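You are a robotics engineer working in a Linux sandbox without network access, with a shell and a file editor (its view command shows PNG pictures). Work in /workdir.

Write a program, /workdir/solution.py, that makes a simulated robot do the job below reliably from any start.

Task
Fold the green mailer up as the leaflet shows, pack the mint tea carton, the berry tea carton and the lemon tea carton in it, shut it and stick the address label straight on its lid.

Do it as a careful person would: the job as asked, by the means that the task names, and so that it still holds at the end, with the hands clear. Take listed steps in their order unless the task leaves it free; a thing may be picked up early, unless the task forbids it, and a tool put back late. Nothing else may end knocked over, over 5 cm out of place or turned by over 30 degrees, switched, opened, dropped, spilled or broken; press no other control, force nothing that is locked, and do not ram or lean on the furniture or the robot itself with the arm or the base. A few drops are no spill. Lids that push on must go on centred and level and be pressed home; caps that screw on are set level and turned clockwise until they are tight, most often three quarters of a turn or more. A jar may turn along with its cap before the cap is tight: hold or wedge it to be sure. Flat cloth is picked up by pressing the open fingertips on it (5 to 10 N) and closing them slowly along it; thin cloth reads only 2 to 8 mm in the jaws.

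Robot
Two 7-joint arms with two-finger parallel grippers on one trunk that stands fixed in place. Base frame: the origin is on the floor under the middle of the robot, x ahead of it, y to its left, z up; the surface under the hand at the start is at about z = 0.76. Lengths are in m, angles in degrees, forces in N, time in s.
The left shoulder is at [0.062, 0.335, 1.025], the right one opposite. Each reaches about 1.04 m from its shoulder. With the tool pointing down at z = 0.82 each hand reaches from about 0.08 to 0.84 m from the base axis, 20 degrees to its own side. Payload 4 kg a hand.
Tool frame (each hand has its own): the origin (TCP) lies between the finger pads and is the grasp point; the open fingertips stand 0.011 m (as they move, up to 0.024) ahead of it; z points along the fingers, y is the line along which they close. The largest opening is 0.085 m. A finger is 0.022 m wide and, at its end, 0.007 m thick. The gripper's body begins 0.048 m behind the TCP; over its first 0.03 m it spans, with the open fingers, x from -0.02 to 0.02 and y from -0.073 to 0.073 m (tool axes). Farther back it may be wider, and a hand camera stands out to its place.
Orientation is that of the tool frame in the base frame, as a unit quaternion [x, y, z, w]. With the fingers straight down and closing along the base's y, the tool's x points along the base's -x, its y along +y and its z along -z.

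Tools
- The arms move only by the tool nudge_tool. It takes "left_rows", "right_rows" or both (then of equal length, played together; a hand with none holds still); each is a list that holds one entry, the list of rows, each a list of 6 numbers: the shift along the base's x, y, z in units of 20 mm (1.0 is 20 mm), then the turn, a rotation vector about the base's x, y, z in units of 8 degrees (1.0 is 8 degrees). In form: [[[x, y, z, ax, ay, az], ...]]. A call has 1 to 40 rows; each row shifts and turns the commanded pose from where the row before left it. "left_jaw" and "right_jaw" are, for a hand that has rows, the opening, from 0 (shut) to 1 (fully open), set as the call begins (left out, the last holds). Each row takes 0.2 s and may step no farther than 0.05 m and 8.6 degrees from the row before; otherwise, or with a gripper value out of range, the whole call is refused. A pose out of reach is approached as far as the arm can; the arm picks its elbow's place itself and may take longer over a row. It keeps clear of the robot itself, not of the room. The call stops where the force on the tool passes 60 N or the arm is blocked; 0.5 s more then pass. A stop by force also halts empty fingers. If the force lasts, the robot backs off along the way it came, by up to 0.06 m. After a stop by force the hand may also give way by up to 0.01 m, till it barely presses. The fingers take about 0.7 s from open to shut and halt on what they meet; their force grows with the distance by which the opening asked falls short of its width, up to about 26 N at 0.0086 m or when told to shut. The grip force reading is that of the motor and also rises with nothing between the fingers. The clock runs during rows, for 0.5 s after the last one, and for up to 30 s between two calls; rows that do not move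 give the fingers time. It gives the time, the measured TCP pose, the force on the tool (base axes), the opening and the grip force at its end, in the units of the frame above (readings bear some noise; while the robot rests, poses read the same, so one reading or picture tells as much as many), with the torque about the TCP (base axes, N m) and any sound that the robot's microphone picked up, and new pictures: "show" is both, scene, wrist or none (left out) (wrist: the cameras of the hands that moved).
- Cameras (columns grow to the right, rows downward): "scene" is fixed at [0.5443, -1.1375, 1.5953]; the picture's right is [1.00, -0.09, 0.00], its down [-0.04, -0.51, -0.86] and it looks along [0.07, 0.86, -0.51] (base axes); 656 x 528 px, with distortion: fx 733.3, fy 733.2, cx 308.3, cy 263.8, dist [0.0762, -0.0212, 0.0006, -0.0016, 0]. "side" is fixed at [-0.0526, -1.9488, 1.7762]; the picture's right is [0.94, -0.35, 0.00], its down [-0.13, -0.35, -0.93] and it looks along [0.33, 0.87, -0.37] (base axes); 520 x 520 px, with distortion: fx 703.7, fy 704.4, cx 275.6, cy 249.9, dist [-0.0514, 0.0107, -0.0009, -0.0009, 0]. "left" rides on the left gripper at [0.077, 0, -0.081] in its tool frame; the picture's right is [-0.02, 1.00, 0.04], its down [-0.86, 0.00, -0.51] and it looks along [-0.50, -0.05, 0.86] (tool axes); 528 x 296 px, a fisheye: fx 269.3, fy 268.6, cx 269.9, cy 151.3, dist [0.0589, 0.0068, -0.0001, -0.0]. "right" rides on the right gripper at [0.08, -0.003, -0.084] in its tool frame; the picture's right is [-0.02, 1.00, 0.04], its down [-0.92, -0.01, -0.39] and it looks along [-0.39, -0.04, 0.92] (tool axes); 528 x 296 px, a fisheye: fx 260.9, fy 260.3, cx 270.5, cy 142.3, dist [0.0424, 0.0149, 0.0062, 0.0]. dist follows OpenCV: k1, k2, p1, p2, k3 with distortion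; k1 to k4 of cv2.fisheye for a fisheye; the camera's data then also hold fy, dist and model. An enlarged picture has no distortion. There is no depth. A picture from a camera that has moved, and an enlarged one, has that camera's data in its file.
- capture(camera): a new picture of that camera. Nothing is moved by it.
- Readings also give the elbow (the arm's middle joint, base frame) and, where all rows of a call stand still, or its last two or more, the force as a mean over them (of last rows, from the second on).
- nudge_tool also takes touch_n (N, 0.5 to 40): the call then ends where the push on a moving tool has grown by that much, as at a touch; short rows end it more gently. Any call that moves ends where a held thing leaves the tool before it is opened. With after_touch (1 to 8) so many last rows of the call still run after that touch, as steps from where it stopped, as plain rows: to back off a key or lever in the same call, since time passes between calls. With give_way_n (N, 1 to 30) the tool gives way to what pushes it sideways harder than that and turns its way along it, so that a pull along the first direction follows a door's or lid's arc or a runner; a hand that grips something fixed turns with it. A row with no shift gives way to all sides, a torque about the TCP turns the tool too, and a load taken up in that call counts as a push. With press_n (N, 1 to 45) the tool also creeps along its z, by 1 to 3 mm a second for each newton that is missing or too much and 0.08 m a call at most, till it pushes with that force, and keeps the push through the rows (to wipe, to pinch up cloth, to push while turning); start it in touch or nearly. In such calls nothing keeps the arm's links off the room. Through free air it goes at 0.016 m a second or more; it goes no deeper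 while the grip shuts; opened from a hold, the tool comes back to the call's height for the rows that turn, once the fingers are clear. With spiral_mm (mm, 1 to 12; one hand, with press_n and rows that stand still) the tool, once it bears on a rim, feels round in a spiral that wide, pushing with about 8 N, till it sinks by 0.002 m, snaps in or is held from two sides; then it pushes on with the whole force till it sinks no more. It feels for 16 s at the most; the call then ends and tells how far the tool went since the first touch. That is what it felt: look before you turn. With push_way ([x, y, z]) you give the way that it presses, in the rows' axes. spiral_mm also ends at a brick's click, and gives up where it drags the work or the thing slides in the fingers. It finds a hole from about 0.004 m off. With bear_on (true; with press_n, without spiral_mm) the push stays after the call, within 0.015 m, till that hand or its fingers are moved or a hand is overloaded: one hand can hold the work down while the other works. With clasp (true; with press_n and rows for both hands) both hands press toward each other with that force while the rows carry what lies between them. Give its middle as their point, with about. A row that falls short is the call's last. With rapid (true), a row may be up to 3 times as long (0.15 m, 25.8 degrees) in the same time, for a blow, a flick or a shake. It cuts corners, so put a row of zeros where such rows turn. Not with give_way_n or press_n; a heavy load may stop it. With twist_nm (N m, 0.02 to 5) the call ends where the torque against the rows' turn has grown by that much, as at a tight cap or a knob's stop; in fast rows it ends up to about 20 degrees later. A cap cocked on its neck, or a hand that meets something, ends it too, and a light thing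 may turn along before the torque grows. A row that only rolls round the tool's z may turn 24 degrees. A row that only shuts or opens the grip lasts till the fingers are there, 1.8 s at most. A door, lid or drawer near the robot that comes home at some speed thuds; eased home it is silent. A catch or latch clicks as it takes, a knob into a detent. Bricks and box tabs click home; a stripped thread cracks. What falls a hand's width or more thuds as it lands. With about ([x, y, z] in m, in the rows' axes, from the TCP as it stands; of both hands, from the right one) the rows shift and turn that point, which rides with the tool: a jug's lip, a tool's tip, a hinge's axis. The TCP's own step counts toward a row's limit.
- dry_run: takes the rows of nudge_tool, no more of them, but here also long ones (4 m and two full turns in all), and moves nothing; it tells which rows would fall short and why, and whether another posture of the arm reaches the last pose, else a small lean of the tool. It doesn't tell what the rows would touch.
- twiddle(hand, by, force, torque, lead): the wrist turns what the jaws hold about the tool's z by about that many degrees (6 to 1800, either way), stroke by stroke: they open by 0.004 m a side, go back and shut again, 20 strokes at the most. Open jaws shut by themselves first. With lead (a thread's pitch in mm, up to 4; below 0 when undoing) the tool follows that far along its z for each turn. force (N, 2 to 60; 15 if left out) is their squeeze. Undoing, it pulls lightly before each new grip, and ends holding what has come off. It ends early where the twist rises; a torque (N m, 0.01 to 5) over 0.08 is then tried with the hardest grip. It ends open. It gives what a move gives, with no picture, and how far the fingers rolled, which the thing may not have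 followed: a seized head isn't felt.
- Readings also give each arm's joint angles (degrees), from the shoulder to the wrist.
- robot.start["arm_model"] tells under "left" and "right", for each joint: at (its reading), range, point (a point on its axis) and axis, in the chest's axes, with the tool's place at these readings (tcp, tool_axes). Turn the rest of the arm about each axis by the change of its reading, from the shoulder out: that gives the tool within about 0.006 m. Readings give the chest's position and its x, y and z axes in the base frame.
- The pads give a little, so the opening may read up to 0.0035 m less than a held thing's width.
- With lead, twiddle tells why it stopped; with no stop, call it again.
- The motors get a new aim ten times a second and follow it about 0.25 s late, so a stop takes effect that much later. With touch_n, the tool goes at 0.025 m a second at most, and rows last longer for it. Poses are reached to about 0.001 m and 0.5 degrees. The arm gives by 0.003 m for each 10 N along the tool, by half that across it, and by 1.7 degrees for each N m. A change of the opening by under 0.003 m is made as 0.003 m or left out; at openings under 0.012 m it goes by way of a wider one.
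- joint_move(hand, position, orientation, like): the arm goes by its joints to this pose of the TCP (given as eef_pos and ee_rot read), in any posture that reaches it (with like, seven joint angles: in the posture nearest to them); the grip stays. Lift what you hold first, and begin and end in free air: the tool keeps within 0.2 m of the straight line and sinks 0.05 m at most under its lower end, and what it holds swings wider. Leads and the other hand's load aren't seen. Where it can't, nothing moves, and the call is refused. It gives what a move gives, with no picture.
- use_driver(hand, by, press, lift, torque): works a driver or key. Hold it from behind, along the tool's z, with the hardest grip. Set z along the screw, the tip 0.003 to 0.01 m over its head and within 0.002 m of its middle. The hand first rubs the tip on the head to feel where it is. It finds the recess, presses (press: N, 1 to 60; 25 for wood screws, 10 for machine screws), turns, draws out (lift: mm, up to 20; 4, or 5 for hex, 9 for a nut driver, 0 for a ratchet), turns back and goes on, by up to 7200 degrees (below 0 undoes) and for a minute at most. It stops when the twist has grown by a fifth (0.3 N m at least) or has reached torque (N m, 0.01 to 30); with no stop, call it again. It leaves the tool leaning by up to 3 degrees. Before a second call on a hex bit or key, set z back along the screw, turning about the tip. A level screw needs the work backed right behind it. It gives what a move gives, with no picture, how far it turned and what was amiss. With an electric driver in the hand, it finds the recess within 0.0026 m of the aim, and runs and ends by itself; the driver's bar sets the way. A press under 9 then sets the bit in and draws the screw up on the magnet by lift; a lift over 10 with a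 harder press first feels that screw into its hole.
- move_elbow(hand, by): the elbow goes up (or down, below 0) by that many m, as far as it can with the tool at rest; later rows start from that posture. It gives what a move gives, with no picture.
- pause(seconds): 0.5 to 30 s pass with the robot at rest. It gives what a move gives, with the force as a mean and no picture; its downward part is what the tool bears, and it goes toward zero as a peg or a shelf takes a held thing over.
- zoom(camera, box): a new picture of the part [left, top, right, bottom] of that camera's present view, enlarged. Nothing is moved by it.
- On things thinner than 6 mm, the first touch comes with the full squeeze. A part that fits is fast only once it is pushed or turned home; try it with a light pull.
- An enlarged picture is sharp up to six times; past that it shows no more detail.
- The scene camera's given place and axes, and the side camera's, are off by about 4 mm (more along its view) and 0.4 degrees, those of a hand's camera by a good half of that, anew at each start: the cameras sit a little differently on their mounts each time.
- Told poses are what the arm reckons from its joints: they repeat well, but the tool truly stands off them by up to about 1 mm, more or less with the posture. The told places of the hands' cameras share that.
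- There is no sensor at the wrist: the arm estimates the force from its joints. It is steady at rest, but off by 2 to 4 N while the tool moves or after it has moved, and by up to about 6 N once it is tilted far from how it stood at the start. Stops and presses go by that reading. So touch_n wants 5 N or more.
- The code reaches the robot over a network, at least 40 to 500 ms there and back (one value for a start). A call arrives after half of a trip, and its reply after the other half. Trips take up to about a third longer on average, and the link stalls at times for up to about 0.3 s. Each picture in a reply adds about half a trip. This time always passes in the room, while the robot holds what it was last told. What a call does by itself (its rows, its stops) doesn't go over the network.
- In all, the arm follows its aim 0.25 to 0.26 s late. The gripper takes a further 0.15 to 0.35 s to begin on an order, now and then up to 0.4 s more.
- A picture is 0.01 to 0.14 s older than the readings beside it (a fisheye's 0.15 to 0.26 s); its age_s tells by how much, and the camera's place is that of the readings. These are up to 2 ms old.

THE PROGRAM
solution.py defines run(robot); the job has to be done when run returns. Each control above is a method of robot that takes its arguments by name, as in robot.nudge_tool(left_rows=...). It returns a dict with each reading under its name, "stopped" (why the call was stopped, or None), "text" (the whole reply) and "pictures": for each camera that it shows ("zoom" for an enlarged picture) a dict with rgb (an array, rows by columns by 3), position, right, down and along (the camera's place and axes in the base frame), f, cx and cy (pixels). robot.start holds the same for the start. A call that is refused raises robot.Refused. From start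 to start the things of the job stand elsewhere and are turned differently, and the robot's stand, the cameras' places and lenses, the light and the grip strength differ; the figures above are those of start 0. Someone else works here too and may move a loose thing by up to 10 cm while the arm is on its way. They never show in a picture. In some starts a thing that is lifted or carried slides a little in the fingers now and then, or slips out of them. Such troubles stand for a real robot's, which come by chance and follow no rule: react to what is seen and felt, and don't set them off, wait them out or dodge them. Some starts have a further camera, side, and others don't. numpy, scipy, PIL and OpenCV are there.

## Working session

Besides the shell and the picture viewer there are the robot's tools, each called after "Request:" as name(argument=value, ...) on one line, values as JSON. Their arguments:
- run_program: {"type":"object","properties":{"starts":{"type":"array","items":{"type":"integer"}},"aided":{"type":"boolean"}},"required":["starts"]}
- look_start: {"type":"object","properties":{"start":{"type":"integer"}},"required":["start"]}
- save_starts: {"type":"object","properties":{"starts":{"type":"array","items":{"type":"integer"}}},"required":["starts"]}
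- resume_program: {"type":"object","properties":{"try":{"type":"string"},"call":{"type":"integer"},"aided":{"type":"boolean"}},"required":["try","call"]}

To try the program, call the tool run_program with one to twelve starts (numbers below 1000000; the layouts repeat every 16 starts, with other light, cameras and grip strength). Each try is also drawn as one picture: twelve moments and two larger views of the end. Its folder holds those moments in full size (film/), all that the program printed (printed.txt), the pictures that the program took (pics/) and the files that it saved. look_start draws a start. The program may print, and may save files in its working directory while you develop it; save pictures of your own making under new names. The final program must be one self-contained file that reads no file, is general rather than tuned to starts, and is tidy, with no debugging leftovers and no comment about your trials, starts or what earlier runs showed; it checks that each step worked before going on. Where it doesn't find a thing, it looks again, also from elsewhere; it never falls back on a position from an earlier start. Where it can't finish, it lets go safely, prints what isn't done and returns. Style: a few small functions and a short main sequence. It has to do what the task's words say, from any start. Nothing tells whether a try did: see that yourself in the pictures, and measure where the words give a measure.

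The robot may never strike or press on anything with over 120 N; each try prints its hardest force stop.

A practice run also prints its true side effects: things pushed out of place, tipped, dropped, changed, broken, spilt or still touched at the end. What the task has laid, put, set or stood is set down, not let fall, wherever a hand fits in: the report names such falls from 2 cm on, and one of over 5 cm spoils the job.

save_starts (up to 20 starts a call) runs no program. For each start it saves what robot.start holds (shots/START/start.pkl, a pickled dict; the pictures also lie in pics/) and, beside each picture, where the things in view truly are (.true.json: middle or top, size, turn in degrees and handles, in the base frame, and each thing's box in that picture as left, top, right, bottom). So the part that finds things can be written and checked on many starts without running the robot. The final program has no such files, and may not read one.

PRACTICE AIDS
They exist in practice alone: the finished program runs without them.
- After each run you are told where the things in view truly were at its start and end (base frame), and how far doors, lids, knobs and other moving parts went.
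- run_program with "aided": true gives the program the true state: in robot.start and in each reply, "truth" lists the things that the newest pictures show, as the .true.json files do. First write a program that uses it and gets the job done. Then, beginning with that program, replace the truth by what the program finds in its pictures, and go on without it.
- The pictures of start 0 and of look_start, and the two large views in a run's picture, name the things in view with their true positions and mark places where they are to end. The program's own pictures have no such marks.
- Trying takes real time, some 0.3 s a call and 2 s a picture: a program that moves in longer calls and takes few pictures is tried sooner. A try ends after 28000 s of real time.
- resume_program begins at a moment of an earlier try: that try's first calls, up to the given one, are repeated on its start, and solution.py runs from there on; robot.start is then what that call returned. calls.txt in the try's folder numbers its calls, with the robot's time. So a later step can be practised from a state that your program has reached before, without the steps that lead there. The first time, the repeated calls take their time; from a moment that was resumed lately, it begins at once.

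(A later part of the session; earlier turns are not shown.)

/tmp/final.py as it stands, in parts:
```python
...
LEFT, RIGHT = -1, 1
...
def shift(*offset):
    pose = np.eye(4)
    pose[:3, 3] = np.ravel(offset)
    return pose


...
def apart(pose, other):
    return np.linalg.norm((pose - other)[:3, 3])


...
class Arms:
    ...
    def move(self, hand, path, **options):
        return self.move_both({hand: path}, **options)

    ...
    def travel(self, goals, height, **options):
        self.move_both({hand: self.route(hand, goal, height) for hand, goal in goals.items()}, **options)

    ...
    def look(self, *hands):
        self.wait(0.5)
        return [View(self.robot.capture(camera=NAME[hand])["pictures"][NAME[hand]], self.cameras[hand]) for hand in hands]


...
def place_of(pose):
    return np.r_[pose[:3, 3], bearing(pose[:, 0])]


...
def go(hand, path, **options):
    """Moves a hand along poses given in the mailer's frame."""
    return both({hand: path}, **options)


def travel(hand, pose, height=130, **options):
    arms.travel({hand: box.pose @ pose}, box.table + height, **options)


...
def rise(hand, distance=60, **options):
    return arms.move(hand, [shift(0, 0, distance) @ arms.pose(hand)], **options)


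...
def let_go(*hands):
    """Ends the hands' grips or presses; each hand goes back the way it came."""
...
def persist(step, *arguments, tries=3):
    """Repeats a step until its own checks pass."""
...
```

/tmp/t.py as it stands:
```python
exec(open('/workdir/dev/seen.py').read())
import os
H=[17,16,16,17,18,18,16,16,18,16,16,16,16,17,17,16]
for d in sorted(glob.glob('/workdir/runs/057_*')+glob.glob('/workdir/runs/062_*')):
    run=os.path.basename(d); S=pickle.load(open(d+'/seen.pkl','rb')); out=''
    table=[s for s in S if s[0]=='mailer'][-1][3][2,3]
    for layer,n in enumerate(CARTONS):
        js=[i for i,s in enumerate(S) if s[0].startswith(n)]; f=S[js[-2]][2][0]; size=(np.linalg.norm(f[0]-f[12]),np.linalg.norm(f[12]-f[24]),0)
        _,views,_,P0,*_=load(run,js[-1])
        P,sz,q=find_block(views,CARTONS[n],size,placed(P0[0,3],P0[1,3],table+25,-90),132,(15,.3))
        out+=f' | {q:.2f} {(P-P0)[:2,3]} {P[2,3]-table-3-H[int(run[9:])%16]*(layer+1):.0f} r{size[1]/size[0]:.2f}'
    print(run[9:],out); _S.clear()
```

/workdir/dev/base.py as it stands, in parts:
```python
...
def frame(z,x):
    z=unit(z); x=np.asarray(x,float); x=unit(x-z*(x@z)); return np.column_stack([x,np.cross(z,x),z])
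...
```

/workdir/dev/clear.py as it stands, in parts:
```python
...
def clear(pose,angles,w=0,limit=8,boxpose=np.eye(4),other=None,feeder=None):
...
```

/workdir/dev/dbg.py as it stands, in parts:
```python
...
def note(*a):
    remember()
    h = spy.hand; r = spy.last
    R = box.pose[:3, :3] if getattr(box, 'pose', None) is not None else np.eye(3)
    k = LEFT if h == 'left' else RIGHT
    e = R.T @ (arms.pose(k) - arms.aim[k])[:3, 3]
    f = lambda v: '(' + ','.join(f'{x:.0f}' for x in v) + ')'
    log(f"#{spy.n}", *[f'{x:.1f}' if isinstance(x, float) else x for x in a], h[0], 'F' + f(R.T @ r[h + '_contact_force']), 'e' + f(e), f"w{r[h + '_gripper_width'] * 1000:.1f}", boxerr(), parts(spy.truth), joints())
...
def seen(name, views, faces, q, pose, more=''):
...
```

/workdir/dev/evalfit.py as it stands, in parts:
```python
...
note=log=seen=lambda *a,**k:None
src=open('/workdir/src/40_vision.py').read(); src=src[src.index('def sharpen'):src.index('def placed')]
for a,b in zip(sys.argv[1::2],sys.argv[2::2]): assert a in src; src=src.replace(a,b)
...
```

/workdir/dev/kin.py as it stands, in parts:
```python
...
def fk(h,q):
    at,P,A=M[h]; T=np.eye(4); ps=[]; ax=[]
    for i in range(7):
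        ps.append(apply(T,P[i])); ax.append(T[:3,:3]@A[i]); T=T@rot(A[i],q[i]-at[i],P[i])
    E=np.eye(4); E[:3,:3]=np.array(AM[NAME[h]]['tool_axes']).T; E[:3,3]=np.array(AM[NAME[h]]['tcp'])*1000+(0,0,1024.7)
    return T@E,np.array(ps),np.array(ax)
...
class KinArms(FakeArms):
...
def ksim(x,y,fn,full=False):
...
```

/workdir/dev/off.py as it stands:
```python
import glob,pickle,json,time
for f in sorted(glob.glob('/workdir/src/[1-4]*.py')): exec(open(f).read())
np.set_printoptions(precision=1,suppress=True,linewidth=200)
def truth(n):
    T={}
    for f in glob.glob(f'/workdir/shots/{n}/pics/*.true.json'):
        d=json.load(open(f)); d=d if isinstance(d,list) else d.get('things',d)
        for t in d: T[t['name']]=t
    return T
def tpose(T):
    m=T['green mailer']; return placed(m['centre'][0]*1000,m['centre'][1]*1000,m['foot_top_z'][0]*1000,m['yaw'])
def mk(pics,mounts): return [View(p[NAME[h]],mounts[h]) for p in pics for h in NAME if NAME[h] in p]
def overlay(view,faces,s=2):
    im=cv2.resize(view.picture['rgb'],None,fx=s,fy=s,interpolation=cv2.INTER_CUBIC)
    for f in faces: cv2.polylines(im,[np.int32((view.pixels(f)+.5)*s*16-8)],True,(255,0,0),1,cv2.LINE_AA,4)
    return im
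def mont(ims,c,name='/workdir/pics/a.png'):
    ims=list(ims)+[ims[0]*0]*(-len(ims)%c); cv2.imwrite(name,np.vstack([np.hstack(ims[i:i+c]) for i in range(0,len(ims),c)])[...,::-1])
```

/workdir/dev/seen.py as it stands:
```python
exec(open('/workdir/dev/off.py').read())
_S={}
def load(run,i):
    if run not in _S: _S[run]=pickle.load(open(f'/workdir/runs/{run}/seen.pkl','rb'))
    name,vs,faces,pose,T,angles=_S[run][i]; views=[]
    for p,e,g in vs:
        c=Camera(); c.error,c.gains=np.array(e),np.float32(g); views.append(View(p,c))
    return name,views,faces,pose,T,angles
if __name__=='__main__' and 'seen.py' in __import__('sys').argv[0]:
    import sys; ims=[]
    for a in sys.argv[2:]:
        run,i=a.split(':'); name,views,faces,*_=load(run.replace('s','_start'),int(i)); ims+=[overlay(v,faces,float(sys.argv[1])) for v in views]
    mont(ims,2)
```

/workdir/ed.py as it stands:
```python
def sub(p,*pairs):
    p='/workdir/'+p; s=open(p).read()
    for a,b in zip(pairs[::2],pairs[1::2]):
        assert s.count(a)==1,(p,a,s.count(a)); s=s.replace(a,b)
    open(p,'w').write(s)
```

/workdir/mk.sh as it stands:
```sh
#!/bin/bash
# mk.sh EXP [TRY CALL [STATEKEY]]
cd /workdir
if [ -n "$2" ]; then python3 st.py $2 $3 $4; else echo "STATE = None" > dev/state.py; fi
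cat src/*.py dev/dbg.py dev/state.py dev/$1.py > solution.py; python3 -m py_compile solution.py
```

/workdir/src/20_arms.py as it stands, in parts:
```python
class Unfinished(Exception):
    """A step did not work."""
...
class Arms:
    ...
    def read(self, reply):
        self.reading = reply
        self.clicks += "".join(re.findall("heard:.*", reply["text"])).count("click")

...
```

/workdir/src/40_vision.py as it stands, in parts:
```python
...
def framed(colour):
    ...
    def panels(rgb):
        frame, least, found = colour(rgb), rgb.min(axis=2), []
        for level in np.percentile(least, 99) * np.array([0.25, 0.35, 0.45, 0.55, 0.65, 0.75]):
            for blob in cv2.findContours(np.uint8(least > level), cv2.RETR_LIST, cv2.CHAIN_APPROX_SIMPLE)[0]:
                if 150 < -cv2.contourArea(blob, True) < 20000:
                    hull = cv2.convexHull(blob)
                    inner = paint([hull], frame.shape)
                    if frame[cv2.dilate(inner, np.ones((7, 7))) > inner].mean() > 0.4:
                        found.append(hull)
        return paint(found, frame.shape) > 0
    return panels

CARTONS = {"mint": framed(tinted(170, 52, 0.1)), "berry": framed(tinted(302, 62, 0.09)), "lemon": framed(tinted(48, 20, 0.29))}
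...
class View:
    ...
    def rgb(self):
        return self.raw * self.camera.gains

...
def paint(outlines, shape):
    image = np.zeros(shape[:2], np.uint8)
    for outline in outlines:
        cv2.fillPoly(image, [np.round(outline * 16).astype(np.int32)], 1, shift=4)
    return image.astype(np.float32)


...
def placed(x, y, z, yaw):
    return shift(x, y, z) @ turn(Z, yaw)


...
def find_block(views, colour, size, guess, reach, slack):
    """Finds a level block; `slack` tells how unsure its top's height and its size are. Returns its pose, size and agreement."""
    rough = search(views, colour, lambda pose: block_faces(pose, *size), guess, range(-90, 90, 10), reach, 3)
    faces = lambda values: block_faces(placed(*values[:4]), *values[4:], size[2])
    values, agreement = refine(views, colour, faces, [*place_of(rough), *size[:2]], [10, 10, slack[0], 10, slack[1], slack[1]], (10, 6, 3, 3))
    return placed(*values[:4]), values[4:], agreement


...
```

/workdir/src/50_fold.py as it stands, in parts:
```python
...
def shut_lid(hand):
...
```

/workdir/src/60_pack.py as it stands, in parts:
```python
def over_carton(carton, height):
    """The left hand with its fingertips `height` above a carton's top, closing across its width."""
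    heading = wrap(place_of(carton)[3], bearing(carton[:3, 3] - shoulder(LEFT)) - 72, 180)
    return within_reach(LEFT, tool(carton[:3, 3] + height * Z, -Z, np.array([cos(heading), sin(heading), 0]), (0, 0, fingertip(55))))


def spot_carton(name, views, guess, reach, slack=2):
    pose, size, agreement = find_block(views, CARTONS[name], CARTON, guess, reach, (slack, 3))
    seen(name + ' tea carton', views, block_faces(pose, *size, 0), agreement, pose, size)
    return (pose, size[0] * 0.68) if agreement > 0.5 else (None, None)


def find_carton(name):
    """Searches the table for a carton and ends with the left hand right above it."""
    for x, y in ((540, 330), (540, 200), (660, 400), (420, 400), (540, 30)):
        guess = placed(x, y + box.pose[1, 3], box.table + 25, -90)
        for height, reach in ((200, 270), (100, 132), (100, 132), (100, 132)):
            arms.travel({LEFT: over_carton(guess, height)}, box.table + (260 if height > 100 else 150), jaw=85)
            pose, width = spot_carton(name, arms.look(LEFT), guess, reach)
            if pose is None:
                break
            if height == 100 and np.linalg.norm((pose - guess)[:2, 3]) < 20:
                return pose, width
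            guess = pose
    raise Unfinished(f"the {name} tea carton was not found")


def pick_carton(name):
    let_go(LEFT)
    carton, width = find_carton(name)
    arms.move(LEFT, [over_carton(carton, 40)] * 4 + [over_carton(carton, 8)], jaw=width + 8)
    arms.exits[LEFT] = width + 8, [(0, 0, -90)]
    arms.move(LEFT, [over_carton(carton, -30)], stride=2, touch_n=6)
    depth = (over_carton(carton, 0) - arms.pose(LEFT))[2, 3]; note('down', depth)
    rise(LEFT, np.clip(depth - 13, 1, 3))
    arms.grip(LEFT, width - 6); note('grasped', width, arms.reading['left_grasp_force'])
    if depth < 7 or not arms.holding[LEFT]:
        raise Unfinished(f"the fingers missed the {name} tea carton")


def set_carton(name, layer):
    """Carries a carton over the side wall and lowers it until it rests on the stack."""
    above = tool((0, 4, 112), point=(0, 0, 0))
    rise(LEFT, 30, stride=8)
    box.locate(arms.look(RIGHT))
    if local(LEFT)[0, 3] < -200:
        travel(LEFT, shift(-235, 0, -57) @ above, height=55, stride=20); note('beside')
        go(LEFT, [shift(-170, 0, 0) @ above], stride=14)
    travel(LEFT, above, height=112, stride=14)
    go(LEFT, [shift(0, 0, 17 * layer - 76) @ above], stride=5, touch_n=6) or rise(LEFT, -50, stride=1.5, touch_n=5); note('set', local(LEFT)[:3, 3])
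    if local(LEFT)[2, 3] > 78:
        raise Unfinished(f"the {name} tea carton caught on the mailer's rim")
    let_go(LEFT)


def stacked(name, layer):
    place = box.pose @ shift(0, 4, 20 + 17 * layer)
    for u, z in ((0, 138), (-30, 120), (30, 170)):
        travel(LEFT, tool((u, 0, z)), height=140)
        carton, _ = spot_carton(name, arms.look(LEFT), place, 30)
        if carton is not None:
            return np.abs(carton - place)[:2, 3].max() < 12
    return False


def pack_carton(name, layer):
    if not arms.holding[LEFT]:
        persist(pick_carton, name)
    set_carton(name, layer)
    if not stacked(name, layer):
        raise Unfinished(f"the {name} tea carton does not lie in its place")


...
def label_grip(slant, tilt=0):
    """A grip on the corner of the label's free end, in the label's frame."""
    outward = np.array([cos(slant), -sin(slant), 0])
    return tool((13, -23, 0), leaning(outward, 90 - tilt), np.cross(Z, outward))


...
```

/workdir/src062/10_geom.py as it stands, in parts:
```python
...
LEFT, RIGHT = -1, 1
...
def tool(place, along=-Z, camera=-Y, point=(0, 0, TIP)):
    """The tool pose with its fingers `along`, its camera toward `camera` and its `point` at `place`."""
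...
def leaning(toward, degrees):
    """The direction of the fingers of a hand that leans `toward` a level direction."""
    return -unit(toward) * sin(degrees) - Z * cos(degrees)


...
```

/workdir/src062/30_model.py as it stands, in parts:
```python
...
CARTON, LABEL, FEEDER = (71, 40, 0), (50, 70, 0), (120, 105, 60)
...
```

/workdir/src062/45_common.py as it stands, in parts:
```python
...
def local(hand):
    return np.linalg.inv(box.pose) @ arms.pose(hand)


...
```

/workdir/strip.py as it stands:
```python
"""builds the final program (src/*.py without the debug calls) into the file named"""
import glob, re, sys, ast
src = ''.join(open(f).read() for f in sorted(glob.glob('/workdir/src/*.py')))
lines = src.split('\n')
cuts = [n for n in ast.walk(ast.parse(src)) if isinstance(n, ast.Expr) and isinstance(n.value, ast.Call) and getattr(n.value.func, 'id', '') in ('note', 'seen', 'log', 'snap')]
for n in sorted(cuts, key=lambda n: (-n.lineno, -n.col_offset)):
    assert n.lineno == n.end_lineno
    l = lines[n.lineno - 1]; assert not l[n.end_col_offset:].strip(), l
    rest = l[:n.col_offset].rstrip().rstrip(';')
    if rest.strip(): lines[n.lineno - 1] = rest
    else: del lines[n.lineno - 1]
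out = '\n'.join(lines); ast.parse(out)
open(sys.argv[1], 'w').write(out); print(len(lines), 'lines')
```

```bash
cd /workdir && cat > /tmp/e.py <<'EOF'
import sys; sys.path.insert(0,'/workdir')
from ed import sub
sub('src/40_vision.py', '''        frame, least, found = colour(rgb), rgb.min(axis=2), []
''', '''        frame, least, votes = colour(rgb), rgb.min(axis=2), np.zeros(rgb.shape[:2], np.float32)
''', '''                    hull = cv2.convexHull(blob)
                    inner = paint([hull], frame.shape)
                    if frame[cv2.dilate(inner, np.ones((7, 7))) > inner].mean() > 0.4:
                        found.append(hull)
        return paint(found, frame.shape) > 0
''', '''                    inner = paint([cv2.convexHull(blob)], frame.shape)
                    votes += inner * max(0, frame[cv2.dilate(inner, np.ones((7, 7))) > inner].mean() - 0.4)
        return votes > 0.5 * cv2.dilate(votes, np.ones((31, 31)))
''')
EOF
python3 /tmp/e.py; python3 /tmp/t.py | sed 's/  */ /g'
```

```text
18 | 1.00 [ 4.8 -0.2] -11 r0.57 | 1.00 [-0. -0.] 3 r0.55 | 0.94 [4.4 0.4] -6 r0.52
22 | 0.73 [-8.6 -0.2] 16 r0.55 | 1.00 [0.2 0.6] -0 r0.55 | 1.00 [ 1.1 -0.1] 0 r0.55
23 | 1.00 [ 7.9 -2.4] -13 r0.58 | 1.00 [ 3.3 -2.2] 0 r0.55 | 1.00 [ 3.4 -2.2] 1 r0.55
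25 | 1.00 [2.7 0.2] 3 r0.55 | 1.00 [-0. -0.] 3 r0.55 | 1.00 [10.7 -0.1] -13 r0.57
30 | 1.00 [ 2.8 -2.2] -1 r0.54 | 0.98 [ 0.3 -0. ] -2 r0.55 | 1.00 [ 0.4 -0.1] -2 r0.55
31 | 1.00 [ 3.5 -2. ] -1 r0.55 | 1.00 [ 0.3 -0.2] 1 r0.55 | 0.77 [8.1 0.3] -28 r0.61
32 | 1.00 [-0.4 0. ] 1 r0.55 | 1.00 [4.4 0.3] -11 r0.52 | 1.00 [9.7 0.9] -15 r0.57
1025 | 0.98 [ 3.5 -0.2] -7 r0.52 | 0.96 [-1.3 0.2] 3 r0.55 | 1.00 [ 0.3 -0. ] 3 r0.55
2019 | 1.00 [-0.3 0.1] 1 r0.55 | 0.96 [-0.4 0. ] 2 r0.55 | 0.71 [2.7 2.2] 1 r0.61
3028 | 0.90 [3.2 0. ] -3 r0.55 | 0.69 [ 0.3 -0.1] -3 r0.61 | 1.00 [-0.1 2.3] -3 r0.55
4021 | 1.00 [2.7 0.1] 0 r0.54 | 0.90 [-0.5 2.3] -0 r0.55 | 0.62 [ 2.8 -2.3] -6 r0.61
5016 | 0.88 [ 0.6 -0. ] -4 r0.55 | 1.00 [0.1 0. ] -3 r0.55 | 1.00 [ 5.9 -0. ] -18 r0.58
6026 | 1.00 [2.8 0.1] -0 r0.55 | 1.00 [ 0.8 -0. ] -0 r0.55 | 1.00 [-1.4 0.1] 6 r0.55
7019 | 1.00 [-0.1 -0. ] 2 r0.55 | 1.00 [ 0.8 -2. ] 1 r0.55 | 1.00 [1.3 0.1] -0 r0.55
8029 | 1.00 [0.9 0.1] -4 r0.55 | 1.00 [0.7 0.1] -3 r0.55 | 1.00 [-1.2 -0.1] 1 r0.54
```

```bash
cd /workdir && diff -rq src src062; grep -n "votes\|spread_elbows\|for yaw in" src/*.py | cut -c1-120
cat > /tmp/t2.py <<'EOF'
exec(open('/workdir/dev/seen.py').read())
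import os
L=[82,86,86,85,75,85,82,80,76,86,77,82,83,75,77,83]; R=[]
for d in sorted(glob.glob('/workdir/runs/05[3-7]_*')+glob.glob('/workdir/runs/062_*')):
    run=os.path.basename(d)
    if not os.path.exists(d+'/seen.pkl'): continue
    S=pickle.load(open(d+'/seen.pkl','rb'))
    for i,s in enumerate(S):
        if 'carton' not in s[0]: continue
        _,views,_,P0,*_=load(run,i)
        P,sz,q=find_block(views,CARTONS[s[0].split()[0]],CARTON,placed(*P0[:3,3],-90),201,(2,3))
        R.append((q,sz[0]/L[int(run[9:])%16],sz[1]/sz[0]))
        if q<.75 or abs(R[-1][2]-.55)>.035: print(run,i,s[0][:5],np.round(R[-1],2).tolist())
    _S.clear()
np.set_printoptions(precision=3); print(len(R),np.percentile(R,[2,10,50,90,98],axis=0).T)
EOF
python3 /tmp/t2.py
```

```text
Files src/20_arms.py and src062/20_arms.py differ
Files src/40_vision.py and src062/40_vision.py differ
Files src/50_fold.py and src062/50_fold.py differ
Files src/60_pack.py and src062/60_pack.py differ
src/20_arms.py:132:    def spread_elbows(self):
src/40_vision.py:37:        frame, least, votes = colour(rgb), rgb.min(axis=2), np.zeros(rgb.shape[:2], np.float32)
src/40_vision.py:42:                    votes += inner * max(0, frame[cv2.dilate(inner, np.ones((7, 7))) > inner].mean()
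src/40_vision.py:43:        return votes > 0.5 * cv2.dilate(votes, np.ones((31, 31)))
src/50_fold.py:256:    arms.spread_elbows(); note('elbows')
src/60_pack.py:94:        for yaw in (-90, -55, -125):
053_start20 28 lemon [0.55, 0.94, 0.58]
054_start21 24 mint  [0.83, 0.87, 0.61]
054_start24 28 berry [0.0, 0.93, 0.56]
054_start24 29 berry [0.0, 0.93, 0.56]
054_start24 30 berry [0.0, 0.93, 0.56]
054_start24 31 berry [0.0, 0.93, 0.56]
054_start24 33 berry [0.0, 0.93, 0.56]
054_start24 34 berry [0.0, 0.93, 0.56]
054_start24 35 berry [0.0, 0.93, 0.56]
054_start24 36 berry [0.0, 0.93, 0.56]
054_start24 37 berry [0.19, 0.94, 0.61]
054_start27 33 lemon [0.96, 0.91, 0.51]
057_start22 24 mint  [0.67, 0.86, 0.6]
062_start4021 31 lemon [0.0, 0.84, 0.56]
062_start4021 33 lemon [0.73, 0.86, 0.55]
062_start4021 34 lemon [0.0, 0.84, 0.56]
062_start4021 35 lemon [0.25, 0.84, 0.58]
062_start4021 37 lemon [0.0, 0.84, 0.56]
062_start4021 39 lemon [0.71, 0.86, 0.61]
062_start4021 42 lemon [0.0, 0.84, 0.56]
062_start4021 43 lemon [0.0, 0.84, 0.56]
062_start4021 45 lemon [0.75, 0.86, 0.61]
062_start4021 47 lemon [0.83, 0.87, 0.6]
062_start6026 31 lemon [0.0, 0.92, 0.56]
062_start7019 28 lemon [0.9, 0.89, 0.6]
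062_start8029 32 lemon [0.96, 0.91, 0.59]
278 [[0.    0.798 1.    1.    1.   ]
 [0.835 0.86  0.874 0.906 0.934]
 [0.525 0.545 0.548 0.563 0.598]]
```

```bash
cd /workdir && cat > /tmp/e.py <<'EOF'
import sys; sys.path.insert(0,'/workdir')
from ed import sub
sub('src/60_pack.py', '''def spot_carton(name, views, guess, reach, slack=2):
    pose, size, agreement = find_block(views, CARTONS[name], CARTON, guess, reach, (slack, 3))
''', '''def spot_carton(name, views, guess, reach):
    pose, size, agreement = find_block(views, CARTONS[name], CARTON, guess, reach, (2, 3))
''', '''def find_carton(name):
    """Searches the table for a carton and ends with the left hand right above it."""
    for x, y in ((540, 330), (540, 200), (660, 400), (420, 400), (540, 30)):
''', '''def stack_top(layer):
    return box.pose @ shift(0, 4, 20 + 17 * layer)


def find_carton(name, layer):
    """Searches the table and the mailer for a carton and ends with the left hand right above it."""
    for x, y in ((540, 330), (540, 200), (520, 30), (660, 400), (420, 400)):
''', '''            if height == 100 and np.linalg.norm((pose - guess)[:2, 3]) < 20:
                return pose, width
            guess = pose
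''', '''            if height == 100 and apart(pose, guess) < 20:
                return pose, width
            inside = np.abs(pose - box.pose)[:2, 3].max() < 88
            guess = placed(*pose[:2, 3], stack_top(layer)[2, 3] if inside else box.table + 24, place_of(pose)[3])
''', '''def pick_carton(name):
    let_go(LEFT)
    carton, width = find_carton(name)
''', '''def pick_carton(name, layer):
    """Grips a carton. If a neighbour keeps the fingers out, it is slid to and fro to make room for the next try."""
    let_go(LEFT)
    carton, width = find_carton(name, layer)
''', '''    arms.move(LEFT, [over_carton(carton, -30)], stride=2, touch_n=6)
''', '''    arms.move(LEFT, [over_carton(carton, -26)], stride=2, touch_n=6)
''', '''    rise(LEFT, np.clip(depth - 13, 1, 3))
''', '''    rise(LEFT, np.clip(depth - 13, 1, 13 if carton[2, 3] > box.table + 31 else 3))
''', '''    if depth < 7 or not arms.holding[LEFT]:
        raise''', '''    if not arms.holding[LEFT]:
        if depth < 7:
            arms.move(LEFT, [over_carton(carton, -depth) @ shift(0, y, 0) for y in (0, 0, 0, 0, 18, -18, 0)], stride=4, jaw=20); note('shuffled')
        raise''', '''        go(LEFT, [shift(-170, 0, 0) @ above], stride=14)
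    travel(LEFT, above, height=112, stride=14)
''', '''        go(LEFT, [shift(-170, 0, 0) @ above, above], stride=20)
    else:
        travel(LEFT, above, height=112, stride=20)
''', '''    place = box.pose @ shift(0, 4, 20 + 17 * layer)
    for u, z''', '''    for u, z''', '''arms.look(LEFT), place, 30)''', '''arms.look(LEFT), stack_top(layer), 30)''',
'''np.abs(carton - place)[:2, 3].max() < 12''', '''apart(carton, stack_top(layer)) < 16''',
'''persist(pick_carton, name)''', '''persist(pick_carton, name, layer)''')
EOF
python3 /tmp/e.py && python3 strip.py /tmp/final.py && sed -n 1,85p src/60_pack.py | grep -n "def \|stack_top"; grep -n "see mailer" runs/062_start8029/log.txt | tail -3 | cut -c1-110; sed -n '355,362p' runs/062_start8029/calls.txt | cut -c1-90
```

```text
1230 lines
3:def over_carton(carton, height):
9:def spot_carton(name, views, guess, reach):
15:def stack_top(layer):
19:def find_carton(name, layer):
31:            guess = placed(*pose[:2, 3], stack_top(layer)[2, 3] if inside else box.table + 24, place_of(pose)[3])
35:def pick_carton(name, layer):
51:def set_carton(name, layer):
67:def stacked(name, layer):
70:        carton, _ = spot_carton(name, arms.look(LEFT), stack_top(layer), 30)
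72:            return apart(carton, stack_top(layer)) < 16
76:def pack_carton(name, layer):
84:def pack_cartons():
116:#360 [37] see mailer q=0.97 [576.1   2.5 751.1 -91.1]  lid=85 tuck=85 Lw=90 Rw=90 | 
117:#360 [38] see mailer q=0.84 [576.4   2.4 751.1 -91.1]  lid=85 tuck=68 Lw=71 Rw=71 | 
118:#360 [39] see mailer q=0.71 [576.1   2.7 751.1 -91. ]  lid=21 tuck=45 Lw=52 Rw=52 | 
355 982.6 s nudge_tool
356 986.1 s nudge_tool
357 999.1 s joint_move
358 1000.5 s pause
359 1000.9 s capture
360 1001.5 s capture
361 1008.1 s nudge_tool
362 1011.3 s joint_move
```

```bash
cd /workdir && cat > /tmp/e.py <<'EOF'
import sys; sys.path.insert(0,'/workdir')
from ed import sub
sub('src/60_pack.py', '''    go(LEFT, [shift(0, 0, 17 * layer - 76) @ above], stride=5, touch_n=6) or rise(LEFT, -50, stride=1.5, touch_n=5); note('set', local(LEFT)[:3, 3])
    if local(LEFT)[2, 3] > 78:
        raise Unfinished(f"the {name} tea carton caught on the mailer's rim")
    let_go(LEFT)
''', '''    for v in (-10, 10, 0):
        if not rise(LEFT, 17 * layer - 76, stride=5, touch_n=6):
            rise(LEFT, -50, stride=1.5, touch_n=5)
        note('set', local(LEFT)[:3, 3])
        if local(LEFT)[2, 3] < 78:
            return let_go(LEFT)
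        go(LEFT, [above, shift(0, v, 0) @ above], stride=10)
    raise Unfinished(f"the {name} tea carton caught on the mailer's rim")
''')
EOF
python3 /tmp/e.py && ./mk.sh x1 && cat > /tmp/k.py <<'EOF'
exec(open('/workdir/dev/kin.py').read())
SWIVEL=-30
KinArms.spread_elbows=lambda s:None
for L in ((494,-385,-51),(564,-339,-125),(400,-415,-115),(388,-254,-92),(568,-191,-92),(544,-449,-76)):
    lab=placed(L[0],L[1],835,L[2]); F=lab@shift(0,55,-15)
    def f():
        for yaw in (-90,-55,-125,L[2]):
            for back,h in ((140,70),(112,40)): arms.travel({RIGHT:placed(*F[:2,3],835,yaw)@shift(0,-55,0)@tool((49,-back,h),leaning(X,15),-X)},930)
        g=lab@label_grip(np.clip(L[2]+112,0,45),12); arms.travel({RIGHT:g@shift(0,9,-44)},920); arms.move(RIGHT,[g]); print(L,arms.q[RIGHT],'err %.1f'%apart(fk(RIGHT,arms.q[RIGHT])[0],g))
    ksim(575,0,f)
def f():
    box.angles|={'back':90,'lid':-28}; shut_lid(LEFT)
try: ksim(520,0,f)
except Unfinished as e: print(e)
EOF
python3 /tmp/k.py
```

```text
(494, -385, -51) [-70.  82. -50.  77. -12.  80.  35.] err 0.0
(564, -339, -125) [-84.  92. -65. 111.  -7.  26.  26.] err 0.0
(400, -415, -115) [-91.  72. -37. 108. -24.  63.  56.] err 0.0
(388, -254, -92) [-90.  84. -50. 129. -16.  32.  49.] err 0.0
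   f*  rj4=143 rj3=-138..-30
(568, -191, -92) [-67.  94. -68. 111.  -2.  22.  20.] err 0.0
(544, -449, -76) [-78.  85. -55.  78. -13.  70.  31.] err 0.0
   tuck_in_wings  lj7=-172 rj7=-174 gap=147
   let_go  lj7=-173 gap=148
   tuck_in_wings  lj7=-170
   pin_box*  rj7=-175
```

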